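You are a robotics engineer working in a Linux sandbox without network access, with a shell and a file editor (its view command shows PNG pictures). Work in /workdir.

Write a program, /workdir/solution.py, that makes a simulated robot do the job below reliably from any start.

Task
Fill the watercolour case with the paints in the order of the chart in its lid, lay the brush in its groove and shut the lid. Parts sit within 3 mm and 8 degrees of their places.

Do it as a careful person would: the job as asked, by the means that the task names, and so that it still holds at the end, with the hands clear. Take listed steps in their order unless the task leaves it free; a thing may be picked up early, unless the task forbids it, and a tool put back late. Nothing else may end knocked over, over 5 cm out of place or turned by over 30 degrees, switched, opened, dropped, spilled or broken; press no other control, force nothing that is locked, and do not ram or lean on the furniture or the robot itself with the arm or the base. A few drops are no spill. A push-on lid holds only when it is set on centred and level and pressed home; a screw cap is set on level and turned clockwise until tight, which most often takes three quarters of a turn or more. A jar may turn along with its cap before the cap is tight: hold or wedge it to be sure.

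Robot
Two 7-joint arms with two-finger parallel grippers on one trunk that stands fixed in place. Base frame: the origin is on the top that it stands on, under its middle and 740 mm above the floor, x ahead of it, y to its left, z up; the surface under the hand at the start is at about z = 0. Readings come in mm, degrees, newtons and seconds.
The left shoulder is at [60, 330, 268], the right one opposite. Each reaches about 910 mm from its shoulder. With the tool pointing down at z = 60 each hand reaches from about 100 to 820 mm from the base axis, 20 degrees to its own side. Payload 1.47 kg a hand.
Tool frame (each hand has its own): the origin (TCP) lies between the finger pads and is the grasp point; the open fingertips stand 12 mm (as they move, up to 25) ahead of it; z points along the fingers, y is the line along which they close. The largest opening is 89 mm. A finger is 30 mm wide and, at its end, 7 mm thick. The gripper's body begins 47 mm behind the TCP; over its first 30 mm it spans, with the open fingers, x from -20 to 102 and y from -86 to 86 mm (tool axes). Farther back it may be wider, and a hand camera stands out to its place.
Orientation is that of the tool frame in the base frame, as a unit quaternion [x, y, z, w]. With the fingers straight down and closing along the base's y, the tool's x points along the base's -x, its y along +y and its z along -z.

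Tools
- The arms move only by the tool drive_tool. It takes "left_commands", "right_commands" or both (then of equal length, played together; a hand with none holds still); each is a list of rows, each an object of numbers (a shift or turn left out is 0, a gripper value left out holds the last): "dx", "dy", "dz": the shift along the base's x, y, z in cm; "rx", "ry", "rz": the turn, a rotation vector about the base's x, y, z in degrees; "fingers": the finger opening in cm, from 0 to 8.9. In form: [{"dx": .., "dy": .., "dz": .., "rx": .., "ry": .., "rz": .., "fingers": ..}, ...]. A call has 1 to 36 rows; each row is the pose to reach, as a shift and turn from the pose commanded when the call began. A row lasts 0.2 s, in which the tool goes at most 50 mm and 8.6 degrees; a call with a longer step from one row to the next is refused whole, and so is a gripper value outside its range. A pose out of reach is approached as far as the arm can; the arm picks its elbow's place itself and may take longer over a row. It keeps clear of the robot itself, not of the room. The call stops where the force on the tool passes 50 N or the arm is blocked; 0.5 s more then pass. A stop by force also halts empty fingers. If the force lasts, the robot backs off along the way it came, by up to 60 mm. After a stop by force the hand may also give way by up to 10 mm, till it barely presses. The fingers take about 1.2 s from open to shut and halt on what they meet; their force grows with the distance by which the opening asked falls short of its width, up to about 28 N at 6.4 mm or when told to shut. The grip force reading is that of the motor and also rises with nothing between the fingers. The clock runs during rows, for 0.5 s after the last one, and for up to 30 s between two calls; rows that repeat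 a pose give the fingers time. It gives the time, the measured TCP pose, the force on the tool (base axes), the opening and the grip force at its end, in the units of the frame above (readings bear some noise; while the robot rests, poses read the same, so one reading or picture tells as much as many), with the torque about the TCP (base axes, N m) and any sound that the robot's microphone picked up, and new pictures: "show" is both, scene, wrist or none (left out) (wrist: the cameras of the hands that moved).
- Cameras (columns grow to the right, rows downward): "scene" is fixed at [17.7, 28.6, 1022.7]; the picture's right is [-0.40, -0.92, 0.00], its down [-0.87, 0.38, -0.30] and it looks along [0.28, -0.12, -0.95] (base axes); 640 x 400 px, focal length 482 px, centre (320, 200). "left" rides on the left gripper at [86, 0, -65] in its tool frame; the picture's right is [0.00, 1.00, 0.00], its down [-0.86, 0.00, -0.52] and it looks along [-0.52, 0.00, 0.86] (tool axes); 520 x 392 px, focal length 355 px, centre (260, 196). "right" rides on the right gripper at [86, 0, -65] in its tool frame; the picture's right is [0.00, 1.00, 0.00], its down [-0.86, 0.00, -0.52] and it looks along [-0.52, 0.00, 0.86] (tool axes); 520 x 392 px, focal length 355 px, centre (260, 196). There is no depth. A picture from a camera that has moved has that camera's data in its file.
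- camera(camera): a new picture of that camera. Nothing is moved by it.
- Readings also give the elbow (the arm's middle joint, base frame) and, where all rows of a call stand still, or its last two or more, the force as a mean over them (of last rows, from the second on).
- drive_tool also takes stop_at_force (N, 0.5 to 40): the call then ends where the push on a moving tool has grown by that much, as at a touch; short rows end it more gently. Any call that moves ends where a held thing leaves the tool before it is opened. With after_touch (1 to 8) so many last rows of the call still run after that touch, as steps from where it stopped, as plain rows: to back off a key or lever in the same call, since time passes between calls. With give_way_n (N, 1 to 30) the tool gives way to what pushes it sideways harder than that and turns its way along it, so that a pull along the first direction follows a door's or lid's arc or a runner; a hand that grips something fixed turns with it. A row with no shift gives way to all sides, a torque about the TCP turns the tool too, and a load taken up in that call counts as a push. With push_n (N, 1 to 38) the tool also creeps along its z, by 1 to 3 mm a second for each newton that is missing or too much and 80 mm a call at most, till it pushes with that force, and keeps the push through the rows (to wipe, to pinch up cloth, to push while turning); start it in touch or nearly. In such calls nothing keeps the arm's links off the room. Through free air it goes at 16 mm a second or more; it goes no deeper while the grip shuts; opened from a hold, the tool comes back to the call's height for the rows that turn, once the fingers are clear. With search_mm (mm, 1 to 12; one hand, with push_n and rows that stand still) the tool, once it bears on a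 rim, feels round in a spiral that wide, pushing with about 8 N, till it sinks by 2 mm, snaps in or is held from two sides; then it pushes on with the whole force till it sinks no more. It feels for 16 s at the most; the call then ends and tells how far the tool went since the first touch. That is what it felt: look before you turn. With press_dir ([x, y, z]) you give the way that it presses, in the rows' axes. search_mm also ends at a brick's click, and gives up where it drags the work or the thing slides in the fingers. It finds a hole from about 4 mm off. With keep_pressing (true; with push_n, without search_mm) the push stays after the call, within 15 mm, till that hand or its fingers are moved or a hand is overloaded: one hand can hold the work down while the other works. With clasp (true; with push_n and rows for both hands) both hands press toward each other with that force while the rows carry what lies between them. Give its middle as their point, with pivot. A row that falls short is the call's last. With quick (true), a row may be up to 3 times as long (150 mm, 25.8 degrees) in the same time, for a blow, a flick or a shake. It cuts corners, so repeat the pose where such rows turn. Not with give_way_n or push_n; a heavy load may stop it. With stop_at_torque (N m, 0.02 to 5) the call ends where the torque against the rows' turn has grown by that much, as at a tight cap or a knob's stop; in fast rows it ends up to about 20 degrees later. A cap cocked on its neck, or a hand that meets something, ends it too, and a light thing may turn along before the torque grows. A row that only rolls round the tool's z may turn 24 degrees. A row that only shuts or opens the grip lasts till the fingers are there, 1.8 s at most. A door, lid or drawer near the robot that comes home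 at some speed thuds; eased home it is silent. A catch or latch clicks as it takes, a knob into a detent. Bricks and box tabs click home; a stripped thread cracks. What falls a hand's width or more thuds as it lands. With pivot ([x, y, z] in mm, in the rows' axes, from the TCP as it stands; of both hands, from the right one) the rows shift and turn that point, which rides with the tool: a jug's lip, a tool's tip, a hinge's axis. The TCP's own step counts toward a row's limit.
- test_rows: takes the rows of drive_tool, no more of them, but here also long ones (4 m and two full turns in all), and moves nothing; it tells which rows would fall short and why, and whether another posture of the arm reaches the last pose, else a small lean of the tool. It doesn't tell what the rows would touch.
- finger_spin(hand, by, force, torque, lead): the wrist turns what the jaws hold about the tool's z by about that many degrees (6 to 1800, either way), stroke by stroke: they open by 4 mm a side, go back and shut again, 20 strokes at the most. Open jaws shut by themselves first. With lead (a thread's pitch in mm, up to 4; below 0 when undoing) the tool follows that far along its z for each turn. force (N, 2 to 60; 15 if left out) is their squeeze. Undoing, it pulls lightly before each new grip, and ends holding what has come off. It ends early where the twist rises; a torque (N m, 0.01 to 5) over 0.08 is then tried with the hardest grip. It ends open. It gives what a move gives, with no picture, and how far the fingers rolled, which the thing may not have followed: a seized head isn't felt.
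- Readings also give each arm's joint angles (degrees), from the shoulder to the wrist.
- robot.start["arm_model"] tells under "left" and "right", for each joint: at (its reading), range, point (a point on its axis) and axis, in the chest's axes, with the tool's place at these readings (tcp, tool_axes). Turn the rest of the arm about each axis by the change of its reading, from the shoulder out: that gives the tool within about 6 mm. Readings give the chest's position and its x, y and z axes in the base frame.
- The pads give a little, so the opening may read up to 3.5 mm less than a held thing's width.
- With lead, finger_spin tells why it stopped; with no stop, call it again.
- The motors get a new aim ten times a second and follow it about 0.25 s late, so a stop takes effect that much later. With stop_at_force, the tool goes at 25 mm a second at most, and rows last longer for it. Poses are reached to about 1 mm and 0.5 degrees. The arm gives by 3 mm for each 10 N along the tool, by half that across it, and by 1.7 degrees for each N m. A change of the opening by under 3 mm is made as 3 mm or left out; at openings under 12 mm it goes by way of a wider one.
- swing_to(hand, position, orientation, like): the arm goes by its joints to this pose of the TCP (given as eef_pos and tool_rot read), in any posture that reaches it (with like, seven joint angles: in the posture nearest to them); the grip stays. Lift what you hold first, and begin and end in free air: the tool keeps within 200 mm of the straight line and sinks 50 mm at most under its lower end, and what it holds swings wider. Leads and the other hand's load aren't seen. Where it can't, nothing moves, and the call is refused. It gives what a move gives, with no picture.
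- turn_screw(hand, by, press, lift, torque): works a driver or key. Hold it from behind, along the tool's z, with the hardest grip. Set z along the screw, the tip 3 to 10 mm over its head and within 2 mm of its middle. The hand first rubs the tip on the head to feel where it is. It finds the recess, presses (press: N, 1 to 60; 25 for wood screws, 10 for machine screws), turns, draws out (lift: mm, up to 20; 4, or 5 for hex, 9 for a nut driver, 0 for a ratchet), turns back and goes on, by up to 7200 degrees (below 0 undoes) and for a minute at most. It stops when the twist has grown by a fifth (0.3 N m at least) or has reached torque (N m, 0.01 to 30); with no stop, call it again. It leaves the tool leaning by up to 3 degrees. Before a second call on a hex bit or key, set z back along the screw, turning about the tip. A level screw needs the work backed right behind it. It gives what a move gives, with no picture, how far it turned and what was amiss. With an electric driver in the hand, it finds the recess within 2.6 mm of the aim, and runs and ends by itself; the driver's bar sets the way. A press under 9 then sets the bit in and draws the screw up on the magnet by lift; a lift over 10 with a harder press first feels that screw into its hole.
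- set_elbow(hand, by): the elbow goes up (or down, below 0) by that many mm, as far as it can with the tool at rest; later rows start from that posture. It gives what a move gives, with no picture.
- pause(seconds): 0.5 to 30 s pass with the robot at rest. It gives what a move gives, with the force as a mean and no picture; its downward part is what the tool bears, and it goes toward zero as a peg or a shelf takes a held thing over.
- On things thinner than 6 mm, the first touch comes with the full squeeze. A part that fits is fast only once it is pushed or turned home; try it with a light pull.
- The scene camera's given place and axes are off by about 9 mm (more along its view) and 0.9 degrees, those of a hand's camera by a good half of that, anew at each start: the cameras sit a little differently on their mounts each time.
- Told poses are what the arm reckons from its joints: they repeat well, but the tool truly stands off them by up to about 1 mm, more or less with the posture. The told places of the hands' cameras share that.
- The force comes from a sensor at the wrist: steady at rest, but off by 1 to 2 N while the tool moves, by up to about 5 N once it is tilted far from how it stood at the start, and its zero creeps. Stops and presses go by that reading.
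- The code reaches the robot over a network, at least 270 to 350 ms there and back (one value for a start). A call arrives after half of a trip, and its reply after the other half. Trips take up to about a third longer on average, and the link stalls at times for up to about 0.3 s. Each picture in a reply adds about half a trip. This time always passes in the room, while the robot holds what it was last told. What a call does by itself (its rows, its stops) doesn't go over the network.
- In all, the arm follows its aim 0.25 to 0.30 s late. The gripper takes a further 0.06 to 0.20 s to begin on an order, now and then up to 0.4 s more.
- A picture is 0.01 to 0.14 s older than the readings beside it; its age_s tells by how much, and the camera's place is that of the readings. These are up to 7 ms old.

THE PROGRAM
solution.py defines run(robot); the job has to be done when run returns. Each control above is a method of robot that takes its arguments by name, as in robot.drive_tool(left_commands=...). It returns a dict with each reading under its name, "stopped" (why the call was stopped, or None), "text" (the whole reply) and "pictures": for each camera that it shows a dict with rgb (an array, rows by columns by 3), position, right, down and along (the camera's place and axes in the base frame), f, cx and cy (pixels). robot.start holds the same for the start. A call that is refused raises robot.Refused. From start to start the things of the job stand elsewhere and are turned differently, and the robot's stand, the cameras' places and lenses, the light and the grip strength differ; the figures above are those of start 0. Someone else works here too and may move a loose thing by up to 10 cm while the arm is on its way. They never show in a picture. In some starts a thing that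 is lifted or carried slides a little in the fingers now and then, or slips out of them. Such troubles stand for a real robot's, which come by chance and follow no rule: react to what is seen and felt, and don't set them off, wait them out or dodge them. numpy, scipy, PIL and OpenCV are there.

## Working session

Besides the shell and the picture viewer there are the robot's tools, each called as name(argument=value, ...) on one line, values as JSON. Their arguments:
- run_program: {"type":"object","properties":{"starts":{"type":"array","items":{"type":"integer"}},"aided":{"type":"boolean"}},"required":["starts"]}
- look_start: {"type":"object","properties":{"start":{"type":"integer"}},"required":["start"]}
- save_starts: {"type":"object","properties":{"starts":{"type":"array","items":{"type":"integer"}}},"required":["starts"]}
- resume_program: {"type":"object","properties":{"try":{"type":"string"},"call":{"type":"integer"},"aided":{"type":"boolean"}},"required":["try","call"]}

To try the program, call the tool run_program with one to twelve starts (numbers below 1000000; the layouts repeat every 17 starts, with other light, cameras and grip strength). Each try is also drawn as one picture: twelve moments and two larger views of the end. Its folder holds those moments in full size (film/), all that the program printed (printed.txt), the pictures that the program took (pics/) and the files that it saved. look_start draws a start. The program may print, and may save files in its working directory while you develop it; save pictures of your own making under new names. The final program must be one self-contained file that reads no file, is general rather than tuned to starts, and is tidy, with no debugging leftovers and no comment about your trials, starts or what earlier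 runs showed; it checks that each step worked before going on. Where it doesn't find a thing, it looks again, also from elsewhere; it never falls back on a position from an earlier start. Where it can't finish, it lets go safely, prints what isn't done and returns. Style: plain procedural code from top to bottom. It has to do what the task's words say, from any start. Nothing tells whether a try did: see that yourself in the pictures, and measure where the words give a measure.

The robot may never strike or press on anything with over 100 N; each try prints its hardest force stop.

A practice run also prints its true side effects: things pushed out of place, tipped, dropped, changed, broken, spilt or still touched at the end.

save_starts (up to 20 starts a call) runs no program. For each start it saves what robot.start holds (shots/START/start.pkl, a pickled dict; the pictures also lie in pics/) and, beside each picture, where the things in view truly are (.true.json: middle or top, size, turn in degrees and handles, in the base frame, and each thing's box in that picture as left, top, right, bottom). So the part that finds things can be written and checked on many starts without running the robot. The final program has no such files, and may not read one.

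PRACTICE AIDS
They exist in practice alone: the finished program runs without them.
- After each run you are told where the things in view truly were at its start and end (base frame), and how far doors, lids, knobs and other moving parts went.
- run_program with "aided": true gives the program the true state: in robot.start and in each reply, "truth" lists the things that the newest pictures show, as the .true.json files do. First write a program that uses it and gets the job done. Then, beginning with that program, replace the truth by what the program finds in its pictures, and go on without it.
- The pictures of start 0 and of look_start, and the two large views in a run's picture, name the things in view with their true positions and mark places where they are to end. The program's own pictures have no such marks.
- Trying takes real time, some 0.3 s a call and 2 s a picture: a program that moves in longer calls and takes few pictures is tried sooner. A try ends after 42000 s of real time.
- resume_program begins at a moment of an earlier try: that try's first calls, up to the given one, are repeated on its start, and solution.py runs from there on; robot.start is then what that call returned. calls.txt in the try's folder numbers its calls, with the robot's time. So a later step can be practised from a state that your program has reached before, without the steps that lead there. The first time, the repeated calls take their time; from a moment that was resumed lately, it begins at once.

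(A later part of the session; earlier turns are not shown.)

```bash
cd /workdir; sed -n 330,520p job.py
```

```text
def track_case(view):
    """The case's pose in this view if it is about where it was, else None."""
    fits = [fit_pose([view], case_edges, STATE["case"], [5, 5, 1, 0.15, 0.15, 3], reaches)
            for reaches in ((4, 3, 2), (14, 8, 4, 3, 2))]
    pose, share, count = max(fits, key=lambda fit: fit[1])
    log("case fit", pose[0] - STATE["case"][0], share, count)
    if share < 0.6 or count < 20:
        return None
    STATE["case"] = np.r_[pose[0][:2], TRAY_TOP], turn(Z * heading(pose[1][:, 0]))
    return pose[0], STATE["case"][1]


def view_case(hand, facing=False):
    """Look at the case afresh, along it or facing it, wherever it stands now; gives the view."""
    for _ in range(3):
        view = look_at(hand, STATE["case"][0], 180 if facing else lengthwise(hand), distance=260)
        if view:
            score, pose = spot_case(view)
            log("view case", score, pose[0])
            if score > 0.45 and apart(pose, STATE["case"]) > 8:
                STATE["case"] = pose
            if track_case(view):
                return view
        search_case(hand)
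    give_up("the case was lost")


def look_over_tray(hand):
    """Two looks at the tray from different sides: each a view, and the case's pose as that view shows it."""
    views = [view_case(hand, facing) for facing in (True, False)]
    return [(view, fit_pose([view], case_edges, STATE["case"], [5, 5, 3, 1, 1, 3], (6, 4, 2))[0]) for view in views]


def views_round(near=None, aslant=False):
    """Views of the table all round the case, those about a point first; aslant, the things' sides show too."""
    middle = STATE["case"][0]
    spots = [middle + [x, y, 0] for x, ys in ((40, (255, -255)), (0, (0,)), (-90, (200, -200)), (130, (200, -200)),
                                              (20, (390, -390)), (-110, (0,))) for y in ys]
    steep, slanted = [(180, 290, 12)], [(angle, 250, -8) for angle in (180, -90, 90)] * aslant
    looks = []
    if near is not None:
        spots.sort(key=lambda spot: np.linalg.norm(spot - near))
        looks = [(np.r_[near[:2], TRAY_TOP], way) for way in steep + slanted]
    looks += [(spot, way) for way in steep + slanted[:2] for spot in spots]
    for spot, (angle, *way) in looks:
        hand = hands_for(spot)[0]
        view = look_at(hand, spot, angle, *way) or look_at(hand, spot, -90, *way)
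        if view:
            yield view


def survey():
    """Note where the paint for each swatch lies, and the spare paints. Gives the brush's pose if that is seen."""
    paints, brush, chart = [], None, STATE["chart"]
    for count, view in enumerate(views_round(), 1):
        for paint in spot_paints(view, STATE["case"]):
            others = [p for p in paints if apart(p["pose"], paint["pose"]) > 16]
            if all(p["worth"] < paint["worth"] for p in paints if apart(p["pose"], paint["pose"]) <= 16):
                paints = others + [paint]
        brush = brush or spot_brush(view, STATE["case"])
        gaps = np.array([[colour_gap(p["colour"], swatch) for p in paints] for swatch in chart]).reshape(len(chart), -1)
        pairs = [(k, j) for k, j in zip(*linear_sum_assignment(np.minimum(gaps, MATCH))) if gaps[k, j] < MATCH]
        STATE["places"] = {k: paints[j]["pose"] for k, j in pairs}
        STATE["spares"] = [p for j, p in enumerate(paints) if j not in dict(pairs).values() and gaps[:, j].min() > SURE]
        log("survey", [(p["pose"][0].round(), p["colour"].round(2)) for p in paints], "\n", gaps.round(1), brush and brush[0])
        if count >= 2 and sum(gaps[pair] < SURE for pair in pairs) == len(chart):
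            break
    return brush


def is_another(paint, k):
    """Whether a paint is not the one for swatch k, by its colour or by the place where it lies."""
    pose, spares = paint["pose"], STATE["spares"]
    gaps = [colour_gap(paint["colour"], colour) for colour in [*STATE["chart"], *(p["colour"] for p in spares)]]
    log("seen", k, pose[0], pose[1][2], paint["colour"], np.round(gaps, 1), paint["worth"])
    known = [*STATE["places"].items(), *enumerate((p["pose"] for p in spares), len(WELLS))]
    seats = [compose(STATE["case"], PAINT_SEATS[j]) for j in STATE["filled"]]
    return (gaps[k] > min(MATCH, min(gaps) + 0.6)
            or any(apart(pose, seat) < 7 and pose[0][2] < seat[0][2] + 10 for seat in seats)
            or any(apart(pose, place) < (10 if is_upright(pose) else 28) and gaps[j] < gaps[k] + 1.5
                   for j, place in known))


def paint_in(view, k, expected=None):
    """The pose of the paint in this view that goes with swatch k, or None."""
    found = []
    for paint in spot_paints(view, STATE["case"], STATE["chart"][k]):
        pose = paint["pose"]
        doubt = colour_gap(paint["colour"], STATE["chart"][k]) + (not is_upright(pose)) - min(paint["worth"], 30) / 15
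        doubt += sum(1 if axis is None else 0.5 for miss, axis in STATE["misses"] if apart(pose, miss) < 12)
        if doubt < MATCH and not is_another(paint, k):
            found.append((doubt - 2 * bool(expected and apart(pose, expected) < 15), pose))
    return min(found, key=lambda item: item[0])[1] if found else None


def hunt(find, near, what, aslant=False):
    """Look round until find(view) gives a pose."""
    log("HUNT", what, near)
    for view in views_round(near, aslant):
        pose = find(view)
        if pose:
            return pose
    give_up(what + " was not found")


# ---------------------------------------------------------------- the paints into their wells

def grasps_for(pose):
    """The ways to take a paint from above, the best first: which of its axes the fingers close along, and the tool's
    pose. A paint that has tipped over is best taken with the hand leaning toward its cake, so as to right it later."""
    grasps = []
    for axis in (1, 0, 2):
        if abs(pose[1][2, axis]) < 0.6:
            first = (heading(pose[1][:, axis]) + 90) % 180 - 180
            for angle in (first, first + 180):
                to_cake = turn(Z * angle)[:, 0] @ pose[1][:, 2]
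                rights = not is_upright(pose) and axis != 2 and to_cake > -0.5
                for lean in (-20, 0)[not rights:]:
                    tool = moved(pointing_down(pose[0], angle, lean), -Z * PAINT_GRIP)
                    grasps.append((not rights, axis, tool))
    return [grasp[1:] for grasp in sorted(grasps, key=lambda grasp: grasp[0])]


def like_grasp(pose, tool):
    """Of the ways to take a paint, the one nearest to that tool pose."""
    return min(grasps_for(pose), key=lambda grasp: gap_between(grasp[1], tool)[1])


def pick_paint(k, pose):
    """Take the paint for swatch k. Gives the hand and the grip; or None and the paint's pose if it is seen elsewhere."""
    margin = -5 if over_tray(STATE["case"], pose[0]) else 3  # there the fingers' links fit into the lid's hollow
    grasps = [(axis, tool) for axis, tool in grasps_for(pose)
              if clears_lid([tool, moved(tool, -Z * 30)], PAINT[axis] + 12, margin)]
    grasps.sort(key=lambda grasp: sum(axis == grasp[0] for miss, axis in STATE["misses"] if apart(pose, miss) < 12))
    for hand, (axis, grasp) in [(h, g) for g in grasps for h in hands_for(pose[0])]:
        first = moved(pointing_down(pose[0] + Z * (PAINT_GRIP + 85), heading(grasp[1][:, 0])), -X * 40)
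        if within_reach(hand, grasp) and travel(hand, first, 110, opening=60, show=True):
            break
    else:
        STATE["misses"].append((pose, None))
        return None, None
    views = [hand_view(hand)]
    seen = paint_in(views[0], k, pose) or pose
    if seen[1][:, 2] @ pose[1][:, 2] < 0:
        seen = turned_over(seen)
    if apart(seen, pose) > 15 or seen[1][:, 2] @ pose[1][:, 2] < 0.5:
        return None, seen
    axis, grasp = like_grasp(seen, grasp)
    move(hand, moved(grasp, -Z * 32), opening=PAINT[axis] + 12, show=True)
    views.append(hand_view(hand))
    pose = pin_down(views, STATE["chart"][k], seen)
    if not pose:
        STATE["misses"].append((seen, None))
        return None, paint_in(views[1], k)
    if pose[1][:, 2] @ seen[1][:, 2] < 0:
        return None, pose
    axis, grasp = like_grasp(pose, grasp)
    move(hand, moved(grasp, -Z * 14))
    left = feel_to(hand, grasp, 5)
    log("pick left", left)
    if left < 3.5 and grip_shut(hand, PAINT[axis]):
        return hand, grip_on(hand, pose, axis)
    STATE["misses"].append((pose, axis))
    grip_open(hand, PAINT[axis] + 12)
    lift(hand, 45)
    return None, None


def swing_of(grip):
    """How far the hand must lean for the paint in it to be upright."""
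    up = grip[1][:, 2]
    return (np.degrees(np.arctan2(up[0], -up[2])) + 135) % 360 - 135 if abs(up[1]) < 0.5 else 0.0


def fits_well(grip):
    """Whether a paint held like this can go into a well: by its ends, and about upright."""
    return abs(grip[1][1, 1]) > 0.9 and abs(swing_of(grip)) < 18


def measure_grip(view, swatch, grip):
    """Where the held paint sits between the fingers; it may have slid or swung since it was taken."""
    tool = view["tool"]
    for slides, swings in (([0], [0]), (np.arange(-8, 8.1, 2), np.arange(-50, 51, 10))):
        guesses = [compose(tool, nudge(grip, np.array([x, 0, z, 0, swing, 0])))
                   for x in slides for z in slides for swing in swings]
        for guess in sorted(guesses, key=lambda pose: -likeness(view, pose, swatch))[:4]:
            pose, share, count = fit_pose([view], paint_edges(swatch, "held"), guess, [3, 1, 3, 0.2, 8, 0.3],
                                          (5, 3, 2), tool[1], halo=0.05)
            g = relative(tool, pose)
            log("grip", g[0], turn_of(g[1] @ POINT_DOWN), share, count)
            if share > 0.85 and count > 45 and likeness(view, pose, swatch) > 0.05:
```

```bash
cd /workdir; sed -n 420,640p vision.py; cat devtail.py; cat b.sh; cat t32.py; cat h.py
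```

```text
            if size is CAKE:
                near = ((eye - marks[:, 0]) * marks[:, 2]).sum(1) > 0
                marks[near, 0, 2] = RIM_Z
                parts.append(marks[near] if where == "held" else marks)
            elif where != "seated":
                parts.append(marks)
        marks = np.concatenate(parts)
        seen = in_sight(view, to_base(pose, marks[:, 0]), margin=0.0)
        return [find_edges(view, balanced(view) @ (1 / 3 - 2 * tint_of(colour)), pose, marks[seen], reach)]
    return edges_of


def face_colours(view, pose, face):
    """The colours seen well inside a face, and along the white border round it."""
    middle, a, b, normal, size = face
    steps = np.linspace(-0.36, 0.36, 7)
    inside = np.array([middle + s * size[0] * a + t * size[1] * b for s in steps for t in steps])
    border = outline(middle - normal * (0.6 if size is CAKE else 0), a, b, size + 1.8, 3, 2)[:, 0]
    image = balanced(view)
    return [sample(image, project(view, to_base(pose, points))) for points in (inside, border)]


def likenesses(view, pose, colour):
    """How much more of the colour lies on each face in sight than on its border."""
    gaps = []
    for face in faces_shown(view, pose):
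        inside, border = (c @ tint_of(colour) / (c.mean(1) + 10) for c in face_colours(view, pose, face))
        gaps.append(np.percentile(inside, 25) - np.mean(border))
    return gaps or [0.0]


def likeness(view, pose, colour):
    """The faces' likenesses as one figure, in which the worst face counts most."""
    gaps = likenesses(view, pose, colour)
    return (np.mean(gaps) + np.min(gaps)) / 2


def colour_of(view, pose):
    """A paint's colour relative to the white of its pan, taken where it shines least."""
    eye = to_local(pose, eye_of(view)[0])
    face = max(FACES, key=lambda f: unit(eye - f[0]) @ f[3] * f[4].prod())
    inside, border = face_colours(view, pose, face)
    purity = np.ptp(inside, axis=1) / (inside.max(1) + 5)
    white = np.percentile(border.max(1), 70 if face[4] is CAKE else 45)
    return np.median(inside[purity >= np.median(purity)], 0) / (white + 1)


def colour_gap(seen, swatch):
    """How unlike a swatch a paint looks, allowing for some shade and shine."""
    gain, shine = np.meshgrid(np.linspace(-0.7, 0.7, 29), np.linspace(0, 0.5, 21))
    model = ((np.exp(gain)[..., None] * swatch) ** 2.2 + shine[..., None] ** 2.2) ** (1 / 2.2)
    error = ((model - seen) ** 2).sum(-1) / (0.04 + 0.05 * seen.max()) ** 2
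    return float(np.sqrt((error + (gain / 0.25) ** 2 + (shine / 0.25) ** 2).min()))


def colour_patches(view):
    """The compact coloured patches in a picture: middle, second moments and colour of each."""
    image = cv2.GaussianBlur(balanced(view), (0, 0), 0.6)
    purity = np.ptp(image, axis=2) / (image.max(2) + 12)
    patches = []
    for level in (0.65, 0.55, 0.46, 0.38, 0.31, 0.25, 0.19, 0.13):
        mask = cv2.morphologyEx((purity > level).astype(np.uint8), cv2.MORPH_OPEN, np.ones((2, 2)), anchor=(0, 0))
        count, labels, stats, _ = cv2.connectedComponentsWithStats(mask, connectivity=4)
        for k in np.flatnonzero((stats[:, 4] > 50) & (stats[:, 4] < 12000)):
            left, top, width, height, area = stats[k]
            pixels = np.argwhere(labels[top:top + height, left:left + width] == k)[:, ::-1] + [left, top]
            middle, moments = pixels.mean(0), np.cov(pixels.T) + np.eye(2) / 12
            known = any(np.linalg.norm(middle - p[0]) < 1.5 and area < 1.2 * p[3] for p in patches)
            if k and not known and area > 0.88 * 12 * np.sqrt(np.linalg.det(moments)):
                patches.append((middle, moments, np.median(image[pixels[:, 1], pixels[:, 0]], 0), area))
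    return patches


def poses_for_patch(view, patch, floor, rests):
    """The poses of a paint resting at that height in which one of its faces has the patch's shape."""
    poses, angles = [], np.arange(0, 360, 5.0)
    for rest in rests:
        height = floor + np.abs(rest[2]) @ PAINT / 2
        axes = turn(angles[:, None] * Z) @ rest
        for middle, a, b, normal, size in FACES:
            point = on_level(view, patch[0], height + (rest @ middle)[2])
            slope = (project(view, point + np.eye(3)) - patch[0]).T
            sides = slope @ axes @ np.stack([a * size[0], b * size[1]], 1)
            ratios = np.linalg.eigvals(np.linalg.inv(patch[1]) @ sides @ sides.transpose(0, 2, 1) / 12).real
            error = np.linalg.norm(np.log(np.maximum(ratios, 1e-6)), axis=1)
            error[axes @ normal @ unit(eye_of(view)[0] - point) < 0.3] = 9
            best = (error < 0.55) & (error <= np.roll(error, 1)) & (error < np.roll(error, -1))
            for k in np.flatnonzero(best):
                if rest is not RESTS[0] or size is LABEL or angles[k] < 180:
                    poses.append((point - axes[k] @ middle, axes[k]))
    return poses


def spot_paints(view, case, swatch=None):
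    """The upright paints in a picture; or, given a swatch, the paints of about its hue however they lie."""
    paints = []
    for patch in colour_patches(view):
        spot = on_level(view, patch[0], TRAY_TOP)
        if behind_box(view, spot, *lid_box(case, 2)) or not in_sight(view, spot):
            continue
        if swatch is not None and tint_of(patch[2]) @ tint_of(swatch) < 0.9:
            continue
        floor = TRAY_TOP if over_tray(case, spot) else BOARD_TOP
        poses = poses_for_patch(view, patch, floor, RESTS[:1] if swatch is None else RESTS)
        scores = np.array([likeness(view, pose, patch[2]) for pose in poses])
        for k in np.argsort(-scores)[:4]:
            if scores[k] < 0.04:
                break
            for lean, trust in ((1.5, 1.0), (15, 0.8)):
                spread = [9, 9, 5, lean, lean, 12]
                pose, share, count = fit_pose([view], paint_edges(patch[2]), poses[k], spread, (3, 2))
                score = likeness(view, pose, patch[2])
                if share > 0.7 and count > 35 and score > 0.08 and -5 < pose[0][2] < 60:
                    worth = trust * score * count * share ** 2
                    paints.append({"pose": pose, "colour": colour_of(view, pose), "worth": worth})
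                if share > 0.95:
                    break
    kept = []
    for paint in sorted(paints, key=lambda p: -p["worth"]):
        if all(apart(paint["pose"], other["pose"]) > 16 for other in kept):
            kept.append(paint)
    return kept


def is_upright(pose):
    return pose[1][2, 2] > 0.8


def turned_over(pose):
    """A paint whose cake faces sideways may lie the other way round: the labels and the ends look the same."""
    return (pose[0], pose[1] @ turn(X * 180)) if abs(pose[1][2, 2]) < 0.5 else pose


def tipped_edges(colour):
    """An edge finder for a paint that has tipped over: also the outline of the white side that is uppermost."""
    def edges_of(view, pose, reach):
        up = np.abs(pose[1][2]).argmax()
        middle = np.eye(3)[up] * np.sign(pose[1][2, up]) * PAN[up] / 2 + Z * (RIM_Z - PAN[2] / 2)
        marks = outline(middle, *np.delete(np.eye(3), up, 0), np.delete(PAN, up), 1.3)
        marks = marks[in_sight(view, to_base(pose, marks[:, 0]))]
        return paint_edges(colour)(view, pose, reach) + [find_edges(view, -view["rgb"][..., 2], pose, marks, reach)]
    return edges_of


def pin_down(views, swatch, guess):
    """A paint's exact pose from two views, taken as level if that fits and else as leaning; None if nothing fits."""
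    tipped = not is_upright(guess)
    starts = [(guess, 1.5), (guess, 12)] + [(turned_over(guess), 12)] * tipped
    starts += [(nudge(guess, np.r_[0, 0, 0, 25 * axis]), 15) for axis in (X, -X, Y, -Y)]
    best = 0.65, None
    for start, lean in starts:
        pose, share, _ = fit_pose(views, (tipped_edges if tipped else paint_edges)(swatch), start,
                                  [5, 5, 6, lean, lean, 4], (24, 14) * tipped + (8, 4, 2))
        coloured = sum(gap > 0.1 for gap in likenesses(views[1], pose, swatch))
        log("pick fit", pose[0], pose[1][:, 2], share, coloured)
        if share + 0.1 * coloured > best[0] + 0.05 and (coloured or tipped and not faces_shown(views[1], pose)):
            best = share + 0.1 * coloured, pose
        if best[0] > 0.94:
            break
    return best[1]


# ---------------------------------------------------------------- the brush

def brush_edges(view, pose, reach):
    """The brush's flanks, its butt, and the two ends of its ferrule."""
    eye, image = to_local(pose, eye_of(view)[0]), balanced(view)
    facing = unit(eye * [0, 1, 1])
    side = np.cross(facing, X)

    def flanks(xs, radii):
        return [(x * X + s * r * side, X, s * side) for x, r in zip(xs, radii) for s in (1, -1)]

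    def ring(x, radius):
        arcs = [(np.cos(a) * facing + np.sin(a) * side, np.cos(a) * side - np.sin(a) * facing)
                for a in np.linspace(-0.7, 0.7, 12)]
        return [(x * X + radius * out, along, X) for out, along in arcs]

    butt = X * (BRUSH_RADIUS - BRUSH_LENGTH / 2)
    back = unit(np.cross(eye - butt, side))
    back *= -np.sign(back[0])
    end = [(butt + BRUSH_RADIUS * out, along, out) for a in np.linspace(-0.8, 0.8, 12)
           for out, along in [(np.cos(a) * back + np.sin(a) * side, np.cos(a) * side - np.sin(a) * back)]]
    handle, ferrule = np.arange(-62, FERRULE_X - 2, 3), np.arange(FERRULE_X + 2, HAIR_X - 1, 1.5)
    taper = np.interp(ferrule, [FERRULE_X, HAIR_X], [BRUSH_RADIUS, HAIR_RADIUS])
    groups = [(flanks(handle, [BRUSH_RADIUS] * len(handle)) + end, -3 * tint_of(TEAL)),
              (flanks(ferrule, taper), -2 * tint_of(GOLD)),
              (ring(FERRULE_X, BRUSH_RADIUS), 2 * tint_of(GOLD - TEAL)),
              (ring(HAIR_X, HAIR_RADIUS), unit(BRISTLE - GOLD).astype(np.float32))]
    found = []
    for marks, weights in groups:
        marks = np.array(marks)
        seen = in_sight(view, to_base(pose, marks[:, 0]), margin=-1.0)
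        found.append(find_edges(view, image @ weights, pose, marks[seen], reach))
    return found


def brush_pattern(points, cell):
    mask = cover(points, (-5, 0), (150, 22), cell)
    pattern = cover(points, (-22, 0), (104, 10), cell) - cover(points, (46, 0), (32, 9), cell)
    return pattern * mask, mask


def spot_brush(view, case):
    """The brush's pose as one picture shows it, or None."""
    plan, image, seen = plan_of(view, TRAY_TOP, 2.0)
    red, green, blue = np.moveaxis(image / STATE[view["camera"]]["white"], 2, 0)
    light = (red + green + blue) / 3 + 10
    teal = np.clip((np.minimum(green, blue) - red - 2) / light * 5, 0, 1)
    gold = np.clip((np.minimum(red, green) - blue) / light * 3 - 0.9, 0, 1)
    seen = seen * ~behind_box(view, plan, *lid_box(case, 2))
    score, pose = best_match(plan, (teal - gold) * seen, brush_pattern, 84, np.arange(0, 360, 4))
    if score < 0.4:
        return None
    pose, share, count = fit_pose([view], brush_edges, pose, [9, 9, 3, 1e-3, 1, 5], (8, 4, 2), pose[1], halo=1.0)
    return pose if share > 0.5 and count > 40 else None


# ---- development wrapper
import pickle, traceback
np.set_printoptions(precision=2, suppress=True, linewidth=200)
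_LOG = []
_LINES = []
def log(*a):
    _LINES.append("%6.1f " % STATE["reply"]["t"] + " ".join("%.2f" % x if isinstance(x, (float, np.floating)) else str(np.round(x, 2)) if isinstance(x, list) and x and isinstance(x[0], float) else str(x) for x in a))
class _Spy:
    def __init__(s, r): s.r = r; s.start = r.start; s.Refused = r.Refused; s.n = 0
    def __getattr__(s, name):
        def f(**kw):
            out = getattr(s.r, name)(**kw); s.n += 1
            if name != "test_rows":
                extra = [l[:170] for l in out["text"].split("\n") if l and not l.startswith(("left_", "right_", "chest", "t:", "head pan")) and "joints allow" not in l and "changed by as much" not in l]
                if out.get("stopped"): extra.append("STOPPED " + str(out["stopped"])[:100])
                for h in HANDS:
                    q = out.get(h + "_joint angles")
                    if q and q != _Q.get(h):
                        if name == "swing_to" or not -22 < q[2] < 40 or abs(q[6]) > 158 or q[3] > 179: extra.append("%s q %s" % (h, np.round(q).astype(int)))
                        _Q[h] = q
                extra = [l for l in extra if l != "taken" and "changed by as much" not in l]
                if extra: log("   ! call", s.n, name, extra)
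            if out.get("pictures"):
                keep = {k: v for k, v in out.items() if k != "text"}; keep["pictures"] = {k: dict(v) for k, v in out["pictures"].items()}
                for k, v in STATE["reply"].items():
                    if k != "text": keep.setdefault(k, v)
                _LOG.append(dict(n=s.n, st=keep, case=STATE.get("case"), filled=list(STATE["filled"]), brush_laid=STATE["brush_laid"], cal={h: dict(STATE[h]) for h in HANDS}, chart=STATE.get("chart")))
                t = [(x["name"].split()[0 if "paint" in x["name"] else -1], x["centre"], x.get("yaw", x.get("now")), x.get("tilt")) for x in out.get("truth", []) if "board" not in x["name"] and "leaflet" not in x["name"]]
                moved = [x for x in t if _SEEN.get(x[0]) != x]
                _SEEN.update({x[0]: x for x in t})
                log("   pic", len(_LOG) - 1, "call", s.n, list(out["pictures"]), moved or "")
            return out
        return f
_SEEN = {}; _Q = {}
_run = run
def run(robot):
    try:
        _run(_Spy(robot))
    except Exception:
        _LINES.append(traceback.format_exc()); print(traceback.format_exc()[-600:])
    open("log.txt", "w").write("\n".join(_LINES) + "\n")
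    for e in _LOG:
        for p in e["st"]["pictures"].values():
            p["rgb"] = cv2.imencode(".png", np.asarray(p["rgb"]))[1]
    pickle.dump(_LOG, open("log.pkl", "wb"))
cat vision.py job.py devtail.py > solution.py; python3 -m pyflakes solution.py 2>/dev/null; python3 -c "import solution"
exec(open('h.py').read())
L=loadlog(sys.argv[1])
ims=[]
for i in map(int,sys.argv[2:]):
    v=setup(L[i]); im=cv2.resize(v['rgb'].astype(np.uint8),(520,392)); cv2.putText(im,str(i),(5,20),0,0.6,(255,255,0),2); ims.append(im)
while len(ims)%3: ims.append(ims[0]*0)
cv2.imwrite('o.png',np.vstack([np.hstack(ims[i:i+3]) for i in range(0,len(ims),3)])[...,::-1])
import numpy as np, pickle, cv2, sys
np.set_printoptions(precision=2, suppress=True, linewidth=200)
exec(open('vision.py').read()); exec(open('job.py').read())
from dev import loadlog, montage
def log(*a): print(*[np.round(x,2) if isinstance(x,(float,np.floating,list)) else x for x in a])
def setup(e, cam=None):
    STATE.clear(); STATE.update(case=e['case'], filled=list(e['filled']), brush_laid=e['brush_laid'], chart=e['chart'], reply=e['st'])
    for h in HANDS: STATE[h]=dict(e['cal'][h])
    return view_of(e['st'], cam or list(e['st']['pictures'])[0])
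def draw(view, pts, col=(0,255,0), im=None, sc=3):
    if im is None: im=cv2.resize(view['rgb'].astype(np.uint8),None,fx=sc,fy=sc,interpolation=cv2.INTER_CUBIC)
    for p in project(view,pts): cv2.circle(im,tuple(np.round((p+0.5)*sc-0.5).astype(int)),1,col,-1)
    return im
```

```bash
cd /workdir; awk '$1>=686 && $1<=725' runs/030_start12/log.txt | cut -c1-260; cat snip.txt
```

```text
 687.2    pic 26 call 182 ['right'] 
 688.7    pic 27 call 183 ['right'] 
 691.4 brush fit ('tip', 0, 0) [ 235.44 -178.89   14.88] -78.12 -1.55 0.82
 694.3 brush left 13.36
 696.6    ! call 188 swing_to ['left q [ 24 -26  -1 150  -1  57 -60]', 'right q [ 42 -36   2 172   2  44 120]']
 698.2    pic 28 call 189 ['right'] 
 700.3    pic 29 call 190 ['right'] 
 703.0 brush fit ('tip', 0, 0) [ 235.51 -179.12   15.08] -78.21 -1.50 0.77
 706.8 brush left 6.78
 709.1    pic 30 call 195 ['right'] 
 711.2    pic 31 call 196 ['right'] 
 713.8 brush fit ('tip', -25, 0) [ 235.43 -179.53   15.15] -78.26 -2.03 0.65
 717.7 brush left 4.19
 722.9 FAILED the brush could not be laid in
 722.9 HUNT the brush [ 297.2  -115.11   25.  ]
STATE["filled"].add(6)
real = place_brush
case = STATE["case"]
plans = [(to_base(case, (5, -27, 22)), 6), (to_base(case, (20, 5, 35)), 25), ((320, -330, 90), 40), (to_base(case, (60, -62, 45)), 10), ((300, -235, 70), 80)]
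def spoil(hand, grip):
    if not plans:
        return real(hand, grip)
    point, angle = plans.pop(0)
    pose = tool_for((np.array(point, float), turn(Z * angle) @ case[1]), grip)
    log("SPOIL", hand, travel(hand, pose, 135))
    grip_open(hand, 40)
    lift(hand, 60, show=True)
    return False
globals()["place_brush"] = spoil
pose = None
for _ in range(2):
    try:
        lay_brush(None)
        break
    except RuntimeError as e:
        log("FAILED", e)
log("END", STATE["brush_laid"] and brush_sits(look_over_tray("left")))
```

```bash
cd /workdir; sh b.sh; cp job.py job_v6.py; cp vision.py vision_v6.py; wc -l solution.py
```

```text
1517 solution.py
```

run_program(starts=[17,18,19,20,21,22,23,24,25,26,27,28], aided=true)

```text
start 17: the program ran to its end; ended at 393 s after 184 calls; force stops 0; side effects: none; picture: runs/031_start17/film.png
truly, at the start (base frame, mm): watercolour case middle [301.0, -115.0, 17.0], turned -87.0 degrees; yellow paint block middle [292.0, 181.0, 17.0], turned -84.0 degrees; orange paint block middle [325.0, -336.0, 17.0], turned -101.0 degrees; red paint block middle [387.0, 146.0, 17.0], turned -76.0 degrees; purple paint block middle [391.0, -426.0, 17.0], turned -92.0 degrees; blue paint block middle [381.0, 206.0, 17.0], turned -85.0 degrees; green paint block middle [286.0, 106.0, 17.0], turned -102.0 degrees; brown paint block middle [394.0, -306.0, 17.0], turned -76.0 degrees; travel brush middle [255.0, -368.0, 23.0], turned -90.0 degrees; leaflet middle [607.0, -99.0, 133.0], turned -90.0 degrees; watercolour case lid middle [382.0, -110.0, 68.0], turned to 112.0 degrees (shut 0.0, open 112.0); pink paint block middle [381.0, 87.0, 17.0], turned -93.0 degrees; black craft board middle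 [336.0, -113.0, 5.0], turned -87.0 degrees; teal paint block middle [399.0, -364.0, 17.0], turned -82.0 degrees; black craft board middle [342.0, 146.0, 5.0], turned -90.0 degrees; black craft board middle [340.0, -366.0, 11.0], turned -89.0 degrees
truly, at the end (base frame, mm): watercolour case middle [301.0, -115.0, 17.0], turned -87.0 degrees; teal paint block middle [399.0, -364.0, 17.0], turned -82.0 degrees; black craft board middle [342.0, 146.0, 5.0], turned -90.0 degrees; black craft board middle [340.0, -366.0, 11.0], turned -89.0 degrees; pink paint block middle [381.0, 87.0, 17.0], turned -93.0 degrees; watercolour case lid middle [301.0, -115.0, 37.0], turned to -0.0 degrees (shut 0.0, open 112.0); black craft board middle [336.0, -113.0, 5.0], turned -87.0 degrees; leaflet middle [607.0, -99.0, 133.0], turned -90.0 degrees
truly, parts that move: watercolour case lid turns from 0 (shut) to 112 (open) degrees: 112 at the start, -0 to 112 on the way, -0 at the end

start 18: the program ran to its end; ended at 403 s after 187 calls; force stops 0; side effects: none; picture: runs/031_start18/film.png
truly, at the start (base frame, mm): watercolour case middle [305.0, -115.0, 17.0], turned -83.0 degrees; yellow paint block middle [295.0, 187.0, 17.0], turned -83.0 degrees; orange paint block middle [326.0, -314.0, 17.0], turned -102.0 degrees; red paint block middle [391.0, 153.0, 17.0], turned -75.0 degrees; purple paint block middle [391.0, -405.0, 17.0], turned -93.0 degrees; blue paint block middle [385.0, 213.0, 17.0], turned -84.0 degrees; brown paint block middle [396.0, -285.0, 17.0], turned -76.0 degrees; travel brush middle [256.0, -344.0, 23.0], turned -91.0 degrees; watercolour case lid middle [385.0, -106.0, 68.0], turned to 112.0 degrees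 (shut 0.0, open 112.0); leaflet middle [607.0, -99.0, 133.0], turned -90.0 degrees; pink paint block middle [386.0, 94.0, 17.0], turned -92.0 degrees; black craft board middle [340.0, -111.0, 5.0], turned -83.0 degrees; teal paint block middle [400.0, -343.0, 17.0], turned -83.0 degrees; black craft board middle [346.0, 153.0, 5.0], turned -89.0 degrees; black craft board middle [341.0, -344.0, 11.0], turned -90.0 degrees
truly, at the end (base frame, mm): watercolour case middle [305.0, -115.0, 17.0], turned -83.0 degrees; black craft board middle [346.0, 153.0, 5.0], turned -89.0 degrees; teal paint block middle [400.0, -343.0, 17.0], turned -83.0 degrees; pink paint block middle [386.0, 94.0, 17.0], turned -92.0 degrees; black craft board middle [341.0, -344.0, 11.0], turned -90.0 degrees; watercolour case lid middle [305.0, -115.0, 37.0], turned to -0.0 degrees (shut 0.0, open 112.0); black craft board middle [340.0, -111.0, 5.0], turned -83.0 degrees; leaflet middle [607.0, -99.0, 133.0], turned -90.0 degrees
truly, parts that move: watercolour case lid turns from 0 (shut) to 112 (open) degrees: 112 at the start, -0 to 112 on the way, -0 at the end

start 19: the program ran to its end; ended at 417 s after 193 calls; force stops 0; side effects: none; picture: runs/031_start19/film.png
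truly, at the start (base frame, mm): watercolour case middle [315.0, -112.0, 17.0], turned -77.0 degrees; yellow paint block middle [291.0, 195.0, 17.0], turned -85.0 degrees; orange paint block middle [329.0, -333.0, 17.0], turned -102.0 degrees; red paint block middle [385.0, 158.0, 17.0], turned -77.0 degrees; purple paint block middle [394.0, -424.0, 17.0], turned -93.0 degrees; blue paint block middle [381.0, 218.0, 17.0], turned -86.0 degrees; green paint block middle [284.0, 120.0, 17.0], turned -103.0 degrees; brown paint block middle [399.0, -305.0, 17.0], turned -77.0 degrees; travel brush middle [258.0, -363.0, 23.0], turned -91.0 degrees; watercolour case lid middle [394.0, -94.0, 68.0], turned to 112.0 degrees (shut 0.0, open 112.0); leaflet middle [607.0, -99.0, 133.0], turned -90.0 degrees; black craft board middle [349.0, -104.0, 5.0], turned -77.0 degrees; pink paint block middle [378.0, 99.0, 17.0], turned -94.0 degrees; teal paint block middle [403.0, -362.0, 17.0], turned -83.0 degrees; black craft board middle [344.0, -363.0, 11.0], turned -90.0 degrees; black craft board middle [340.0, 159.0, 5.0], turned -91.0 degrees
truly, at the end (base frame, mm): watercolour case middle [315.0, -112.0, 17.0], turned -77.0 degrees; teal paint block middle [403.0, -362.0, 17.0], turned -83.0 degrees; black craft board middle [340.0, 159.0, 5.0], turned -91.0 degrees; black craft board middle [344.0, -363.0, 11.0], turned -90.0 degrees; pink paint block middle [378.0, 99.0, 17.0], turned -94.0 degrees; watercolour case lid middle [315.0, -112.0, 37.0], turned to -0.0 degrees (shut 0.0, open 112.0); black craft board middle [349.0, -104.0, 5.0], turned -77.0 degrees; leaflet middle [607.0, -99.0, 133.0], turned -90.0 degrees
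truly, parts that move: watercolour case lid turns from 0 (shut) to 112 (open) degrees: 112 at the start, -0 to 112 on the way, -0 at the end

start 20: the program ran to its end; ended at 412 s after 192 calls; force stops 0; side effects: none; picture: runs/031_start20/film.png
truly, at the start (base frame, mm): watercolour case middle [307.0, -99.0, 17.0], turned -90.0 degrees; yellow paint block middle [289.0, 182.0, 17.0], turned -86.0 degrees; orange paint block middle [330.0, -333.0, 17.0], turned -100.0 degrees; red paint block middle [382.0, 144.0, 17.0], turned -77.0 degrees; purple paint block middle [399.0, -421.0, 17.0], turned -90.0 degrees; blue paint block middle [379.0, 204.0, 17.0], turned -86.0 degrees; green paint block middle [281.0, 107.0, 17.0], turned -104.0 degrees; brown paint block middle [398.0, -301.0, 17.0], turned -74.0 degrees; travel brush middle [261.0, -367.0, 23.0], turned -88.0 degrees; watercolour case lid middle [388.0, -99.0, 68.0], turned to 112.0 degrees (shut 0.0, open 112.0); black craft board middle [342.0, -99.0, 5.0], turned -90.0 degrees; leaflet middle [607.0, -99.0, 133.0], turned -90.0 degrees; teal paint block middle [405.0, -359.0, 17.0], turned -81.0 degrees; black craft board middle [346.0, -363.0, 11.0], turned -87.0 degrees; pink paint block middle [375.0, 85.0, 17.0], turned -94.0 degrees; black craft board middle [337.0, 145.0, 5.0], turned -92.0 degrees
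truly, at the end (base frame, mm): watercolour case middle [307.0, -99.0, 17.0], turned -90.0 degrees; teal paint block middle [405.0, -359.0, 17.0], turned -81.0 degrees; black craft board middle [346.0, -363.0, 11.0], turned -87.0 degrees; black craft board middle [337.0, 145.0, 5.0], turned -92.0 degrees; pink paint block middle [375.0, 85.0, 17.0], turned -94.0 degrees; watercolour case lid middle [307.0, -99.0, 37.0], turned to -0.0 degrees (shut 0.0, open 112.0); black craft board middle [342.0, -99.0, 5.0], turned -90.0 degrees; leaflet middle [607.0, -99.0, 133.0], turned -90.0 degrees
truly, parts that move: watercolour case lid turns from 0 (shut) to 112 (open) degrees: 112 at the start, -0 to 112 on the way, -0 at the end

start 21: the program ran to its end; ended at 399 s after 177 calls; force stops 0; side effects: none; picture: runs/031_start21/film.png
truly, at the start (base frame, mm): watercolour case middle [307.0, -99.0, 17.0], turned -90.0 degrees; yellow paint block middle [292.0, 181.0, 17.0], turned -84.0 degrees; orange paint block middle [327.0, -324.0, 17.0], turned -110.0 degrees; red paint block middle [386.0, 146.0, 17.0], turned -76.0 degrees; purple paint block middle [380.0, -423.0, 17.0], turned -101.0 degrees; blue paint block middle [381.0, 206.0, 17.0], turned -85.0 degrees; green paint block middle [286.0, 106.0, 17.0], turned -102.0 degrees; brown paint block middle [400.0, -305.0, 17.0], turned -84.0 degrees; travel brush middle [253.0, -345.0, 23.0], turned -98.0 degrees; watercolour case lid middle [388.0, -99.0, 68.0], turned to 112.0 degrees (shut 0.0, open 112.0); leaflet middle [607.0, -99.0, 133.0], turned -90.0 degrees; pink paint block middle [381.0, 87.0, 17.0], turned -93.0 degrees; teal paint block middle [396.0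, -363.0, 17.0], turned -91.0 degrees; black craft board middle [342.0, -99.0, 5.0], turned -90.0 degrees; black craft board middle [338.0, -356.0, 11.0], turned -97.0 degrees; black craft board middle [342.0, 146.0, 5.0], turned -90.0 degrees
truly, at the end (base frame, mm): watercolour case middle [307.0, -99.0, 17.0], turned -90.0 degrees; teal paint block middle [396.0, -363.0, 17.0], turned -91.0 degrees; black craft board middle [338.0, -356.0, 11.0], turned -97.0 degrees; black craft board middle [341.0, 146.0, 5.0], turned -90.0 degrees; pink paint block middle [381.0, 87.0, 17.0], turned -93.0 degrees; watercolour case lid middle [307.0, -99.0, 37.0], turned to -0.0 degrees (shut 0.0, open 112.0); black craft board middle [342.0, -99.0, 5.0], turned -90.0 degrees; leaflet middle [607.0, -99.0, 133.0], turned -90.0 degrees
truly, parts that move: watercolour case lid turns from 0 (shut) to 112 (open) degrees: 112 at the start, -0 to 112 on the way, -0 at the end

start 22: the program ran to its end; ended at 412 s after 189 calls; force stops 0; side effects: none; picture: runs/031_start22/film.png
truly, at the start (base frame, mm): watercolour case middle [303.0, -112.0, 17.0], turned -94.0 degrees; orange paint block middle [330.0, -325.0, 17.0], turned -104.0 degrees; red paint block middle [388.0, 152.0, 17.0], turned -77.0 degrees; purple paint block middle [392.0, -417.0, 17.0], turned -94.0 degrees; blue paint block middle [385.0, 212.0, 17.0], turned -86.0 degrees; brown paint block middle [400.0, -298.0, 17.0], turned -78.0 degrees; travel brush middle [258.0, -354.0, 23.0], turned -92.0 degrees; watercolour case lid middle [384.0, -118.0, 68.0], turned to 112.0 degrees (shut 0.0, open 112.0); black craft board middle [338.0, -115.0, 5.0], turned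 -94.0 degrees; pink paint block middle [381.0, 93.0, 17.0], turned -94.0 degrees; leaflet middle [607.0, -99.0, 133.0], turned -90.0 degrees; black craft board middle [343.0, 154.0, 5.0], turned -92.0 degrees; teal paint block middle [403.0, -356.0, 17.0], turned -85.0 degrees; black craft board middle [344.0, -356.0, 11.0], turned -91.0 degrees
truly, at the end (base frame, mm): watercolour case middle [303.0, -112.0, 17.0], turned -94.0 degrees; teal paint block middle [403.0, -356.0, 17.0], turned -85.0 degrees; black craft board middle [343.0, 154.0, 5.0], turned -92.0 degrees; black craft board middle [344.0, -356.0, 11.0], turned -91.0 degrees; pink paint block middle [381.0, 93.0, 17.0], turned -94.0 degrees; watercolour case lid middle [303.0, -112.0, 37.0], turned to -0.0 degrees (shut 0.0, open 112.0); black craft board middle [338.0, -115.0, 5.0], turned -94.0 degrees; leaflet middle [607.0, -99.0, 133.0], turned -90.0 degrees
truly, parts that move: watercolour case lid turns from 0 (shut) to 112 (open) degrees: 112 at the start, -0 to 112 on the way, -0 at the end

start 23: the program ran to its end; ended at 402 s after 188 calls; force stops 0; side effects: none; picture: runs/031_start23/film.png
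truly, at the start (base frame, mm): watercolour case middle [307.0, -99.0, 17.0], turned -90.0 degrees; yellow paint block middle [292.0, 181.0, 17.0], turned -84.0 degrees; orange paint block middle [340.0, -352.0, 17.0], turned -92.0 degrees; red paint block middle [387.0, 146.0, 17.0], turned -76.0 degrees; purple paint block middle [420.0, -431.0, 17.0], turned -83.0 degrees; blue paint block middle [381.0, 206.0, 17.0], turned -85.0 degrees; green paint block middle [286.0, 106.0, 17.0], turned -102.0 degrees; brown paint block middle [404.0, -312.0, 17.0], turned -67.0 degrees; travel brush middle [276.0, -394.0, 23.0], turned -81.0 degrees; watercolour case lid middle [388.0, -99.0, 68.0], turned to 112.0 degrees (shut 0.0, open 112.0); leaflet middle [607.0, -99.0, 133.0], turned -90.0 degrees; pink paint block middle [381.0, 87.0, 17.0], turned -93.0 degrees; black craft board middle [342.0, -99.0, 5.0], turned -90.0 degrees; black craft board middle [342.0, 146.0, 5.0], turned -90.0 degrees; teal paint block middle [418.0, -368.0, 17.0], turned -74.0 degrees; black craft board middle [360.0, -379.0, 11.0], turned -80.0 degrees
truly, at the end (base frame, mm): watercolour case middle [307.0, -99.0, 17.0], turned -90.0 degrees; teal paint block middle [418.0, -368.0, 17.0], turned -74.0 degrees; black craft board middle [360.0, -379.0, 11.0], turned -80.0 degrees; black craft board middle [342.0, 146.0, 5.0], turned -90.0 degrees; pink paint block middle [381.0, 87.0, 17.0], turned -93.0 degrees; watercolour case lid middle [307.0, -99.0, 37.0], turned to -0.0 degrees (shut 0.0, open 112.0); black craft board middle [342.0, -99.0, 5.0], turned -90.0 degrees; leaflet middle [607.0, -99.0, 133.0], turned -90.0 degrees
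truly, parts that move: watercolour case lid turns from 0 (shut) to 112 (open) degrees: 112 at the start, -0 to 112 on the way, -0 at the end

start 24: the program ran to its end; ended at 381 s after 175 calls; force stops 0; side effects: none; picture: runs/031_start24/film.png
truly, at the start (base frame, mm): watercolour case middle [297.0, -103.0, 17.0], turned -97.0 degrees; yellow paint block middle [293.0, 192.0, 17.0], turned -81.0 degrees; orange paint block middle [333.0, -330.0, 17.0], turned -107.0 degrees; red paint block middle [389.0, 161.0, 17.0], turned -73.0 degrees; purple paint block middle [391.0, -426.0, 17.0], turned -98.0 degrees; blue paint block middle [381.0, 220.0, 17.0], turned -82.0 degrees; green paint block middle [291.0, 116.0, 17.0], turned -99.0 degrees; brown paint block middle [405.0, -308.0, 17.0], turned -81.0 degrees; travel brush middle [260.0, -355.0, 23.0], turned -95.0 degrees; watercolour case lid middle [378.0, -113.0, 68.0], turned to 112.0 degrees (shut 0.0, open 112.0); leaflet middle [607.0, -99.0, 133.0], turned -90.0 degrees; black craft board middle [332.0, -107.0, 5.0], turned -97.0 degrees; teal paint block middle [404.0, -365.0, 17.0], turned -88.0 degrees; pink paint block middle [386.0, 101.0, 17.0], turned -90.0 degrees; black craft board middle [346.0, -362.0, 11.0], turned -94.0 degrees; black craft board middle [344.0, 159.0, 5.0], turned -87.0 degrees
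truly, at the end (base frame, mm): watercolour case middle [297.0, -103.0, 17.0], turned -97.0 degrees; teal paint block middle [404.0, -365.0, 17.0], turned -88.0 degrees; black craft board middle [344.0, 159.0, 5.0], turned -87.0 degrees; black craft board middle [346.0, -362.0, 11.0], turned -95.0 degrees; pink paint block middle [386.0, 101.0, 17.0], turned -90.0 degrees; watercolour case lid middle [297.0, -103.0, 37.0], turned to -0.0 degrees (shut 0.0, open 112.0); black craft board middle [332.0, -107.0, 5.0], turned -97.0 degrees; leaflet middle [607.0, -99.0, 133.0], turned -90.0 degrees
truly, parts that move: watercolour case lid turns from 0 (shut) to 112 (open) degrees: 112 at the start, -0 to 112 on the way, -0 at the end

start 25: the program ran to its end; ended at 1015 s after 431 calls; force stops 0; side effects: none; picture: runs/031_start25/film.png
truly, at the start (base frame, mm): watercolour case middle [300.0, -104.0, 17.0], turned -99.0 degrees; yellow paint block middle [292.0, 181.0, 17.0], turned -84.0 degrees; orange paint block middle [329.0, -324.0, 17.0], turned -105.0 degrees; red paint block middle [386.0, 146.0, 17.0], turned -76.0 degrees; purple paint block middle [388.0, -418.0, 17.0], turned -96.0 degrees; blue paint block middle [381.0, 206.0, 17.0], turned -85.0 degrees; green paint block middle [286.0, 106.0, 17.0], turned -102.0 degrees; brown paint block middle [400.0, -299.0, 17.0], turned -80.0 degrees; travel brush middle [256.0, -350.0, 23.0], turned -94.0 degrees; watercolour case lid middle [380.0, -117.0, 68.0], turned to 112.0 degrees (shut 0.0, open 112.0); leaflet middle [607.0, -99.0, 133.0], turned -90.0 degrees; black craft board middle [334.0, -109.0, 5.0], turned -99.0 degrees; teal paint block middle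 [401.0, -357.0, 17.0], turned -87.0 degrees; pink paint block middle [381.0, 87.0, 17.0], turned -93.0 degrees; black craft board middle [342.0, -355.0, 11.0], turned -93.0 degrees; black craft board middle [342.0, 146.0, 5.0], turned -90.0 degrees
truly, at the end (base frame, mm): watercolour case middle [299.0, -103.0, 17.0], turned -99.0 degrees; teal paint block middle [401.0, -357.0, 17.0], turned -87.0 degrees; black craft board middle [342.0, 146.0, 5.0], turned -90.0 degrees; black craft board middle [342.0, -355.0, 11.0], turned -93.0 degrees; pink paint block middle [381.0, 87.0, 17.0], turned -93.0 degrees; watercolour case lid middle [299.0, -103.0, 37.0], turned to -0.0 degrees (shut 0.0, open 112.0); black craft board middle [334.0, -109.0, 5.0], turned -99.0 degrees; leaflet middle [607.0, -99.0, 133.0], turned -90.0 degrees
truly, parts that move: watercolour case lid turns from 0 (shut) to 112 (open) degrees: 112 at the start, -0 to 112 on the way, -0 at the end

start 26: the program ran to its end; ended at 421 s after 195 calls; force stops 0; side effects: none; picture: runs/031_start26/film.png
truly, at the start (base frame, mm): watercolour case middle [301.0, -112.0, 17.0], turned -89.0 degrees; yellow paint block middle [291.0, 201.0, 17.0], turned -87.0 degrees; orange paint block middle [329.0, -329.0, 17.0], turned -101.0 degrees; red paint block middle [384.0, 161.0, 17.0], turned -79.0 degrees; purple paint block middle [396.0, -418.0, 17.0], turned -92.0 degrees; blue paint block middle [382.0, 221.0, 17.0], turned -88.0 degrees; green paint block middle [282.0, 127.0, 17.0], turned -105.0 degrees; brown paint block middle [398.0, -299.0, 17.0], turned -75.0 degrees; travel brush middle [259.0, -361.0, 23.0], turned -89.0 degrees; watercolour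 case lid middle [382.0, -111.0, 68.0], turned to 112.0 degrees (shut 0.0, open 112.0); leaflet middle [607.0, -99.0, 133.0], turned -90.0 degrees; black craft board middle [336.0, -112.0, 5.0], turned -89.0 degrees; pink paint block middle [375.0, 102.0, 17.0], turned -96.0 degrees; black craft board middle [339.0, 164.0, 5.0], turned -93.0 degrees; teal paint block middle [404.0, -357.0, 17.0], turned -82.0 degrees; black craft board middle [345.0, -359.0, 11.0], turned -89.0 degrees
truly, at the end (base frame, mm): watercolour case middle [301.0, -112.0, 17.0], turned -89.0 degrees; black craft board middle [339.0, 164.0, 5.0], turned -93.0 degrees; teal paint block middle [404.0, -357.0, 17.0], turned -82.0 degrees; black craft board middle [345.0, -359.0, 11.0], turned -89.0 degrees; pink paint block middle [375.0, 102.0, 17.0], turned -96.0 degrees; watercolour case lid middle [301.0, -112.0, 37.0], turned to -0.0 degrees (shut 0.0, open 112.0); black craft board middle [336.0, -112.0, 5.0], turned -89.0 degrees; leaflet middle [607.0, -99.0, 133.0], turned -90.0 degrees
truly, parts that move: watercolour case lid turns from 0 (shut) to 112 (open) degrees: 112 at the start, -0 to 112 on the way, -0 at the end

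start 27: the program ran to its end; ended at 426 s after 199 calls; force stops 0; side effects: none; picture: runs/031_start27/film.png
truly, at the start (base frame, mm): watercolour case middle [309.0, -107.0, 17.0], turned -93.0 degrees; yellow paint block middle [295.0, 197.0, 17.0], turned -88.0 degrees; orange paint block middle [328.0, -331.0, 17.0], turned -101.0 degrees; red paint block middle [386.0, 154.0, 17.0], turned -80.0 degrees; purple paint block middle [395.0, -420.0, 17.0], turned -92.0 degrees; blue paint block middle [386.0, 214.0, 17.0], turned -89.0 degrees; green paint block middle [283.0, 123.0, 17.0], turned -107.0 degrees; brown paint block middle [396.0, -300.0, 17.0], turned -75.0 degrees; travel brush middle [258.0, -363.0, 23.0], turned -89.0 degrees; watercolour case lid middle [390.0, -111.0, 68.0], turned to 112.0 degrees (shut 0.0, open 112.0); teal paint block middle [402.0, -358.0, 17.0], turned -82.0 degrees; black craft board middle [343.0, -361.0, 11.0], turned -88.0 degrees; leaflet middle [607.0, -99.0, 133.0], turned -90.0 degrees; black craft board middle [344.0, -109.0, 5.0], turned -93.0 degrees; pink paint block middle [376.0, 96.0, 17.0], turned -97.0 degrees; black craft board middle [342.0, 158.0, 5.0], turned -95.0 degrees
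truly, at the end (base frame, mm): watercolour case middle [309.0, -107.0, 17.0], turned -93.0 degrees; teal paint block middle [402.0, -358.0, 17.0], turned -82.0 degrees; black craft board middle [342.0, 158.0, 5.0], turned -95.0 degrees; black craft board middle [343.0, -361.0, 11.0], turned -88.0 degrees; pink paint block middle [376.0, 96.0, 17.0], turned -97.0 degrees; watercolour case lid middle [309.0, -107.0, 37.0], turned to -0.0 degrees (shut 0.0, open 112.0); black craft board middle [344.0, -109.0, 5.0], turned -93.0 degrees; leaflet middle [607.0, -99.0, 133.0], turned -90.0 degrees
truly, parts that move: watercolour case lid turns from 0 (shut) to 112 (open) degrees: 112 at the start, -0 to 112 on the way, -0 at the end

start 28: the program ran to its end; ended at 421 s after 193 calls; force stops 0; side effects: none; picture: runs/031_start28/film.png
truly, at the start (base frame, mm): watercolour case middle [302.0, -123.0, 17.0], turned -83.0 degrees; yellow paint block middle [292.0, 181.0, 17.0], turned -84.0 degrees; orange paint block middle [326.0, -314.0, 17.0], turned -102.0 degrees; red paint block middle [387.0, 146.0, 17.0], turned -76.0 degrees; purple paint block middle [391.0, -405.0, 17.0], turned -93.0 degrees; blue paint block middle [381.0, 206.0, 17.0], turned -85.0 degrees; green paint block middle [286.0, 106.0, 17.0], turned -102.0 degrees; brown paint block middle [396.0, -285.0, 17.0], turned -76.0 degrees; travel brush middle [255.0, -344.0, 23.0], turned -91.0 degrees; watercolour case lid middle [383.0, -113.0, 68.0], turned to 112.0 degrees (shut 0.0, open 112.0); leaflet middle [607.0, -99.0, 133.0], turned -90.0 degrees; pink paint block middle [381.0, 87.0, 17.0], turned -93.0 degrees; teal paint block middle [400.0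, -343.0, 17.0], turned -83.0 degrees; black craft board middle [337.0, -119.0, 5.0], turned -83.0 degrees; black craft board middle [341.0, -344.0, 11.0], turned -90.0 degrees; black craft board middle [342.0, 146.0, 5.0], turned -90.0 degrees
truly, at the end (base frame, mm): watercolour case middle [302.0, -123.0, 17.0], turned -83.0 degrees; black craft board middle [342.0, 146.0, 5.0], turned -90.0 degrees; teal paint block middle [400.0, -343.0, 17.0], turned -83.0 degrees; pink paint block middle [381.0, 87.0, 17.0], turned -93.0 degrees; black craft board middle [341.0, -344.0, 11.0], turned -90.0 degrees; watercolour case lid middle [302.0, -123.0, 37.0], turned to -0.0 degrees (shut 0.0, open 112.0); black craft board middle [337.0, -119.0, 5.0], turned -83.0 degrees; leaflet middle [607.0, -99.0, 133.0], turned -90.0 degrees
truly, parts that move: watercolour case lid turns from 0 (shut) to 112 (open) degrees: 112 at the start, -0 to 112 on the way, -0 at the end
```

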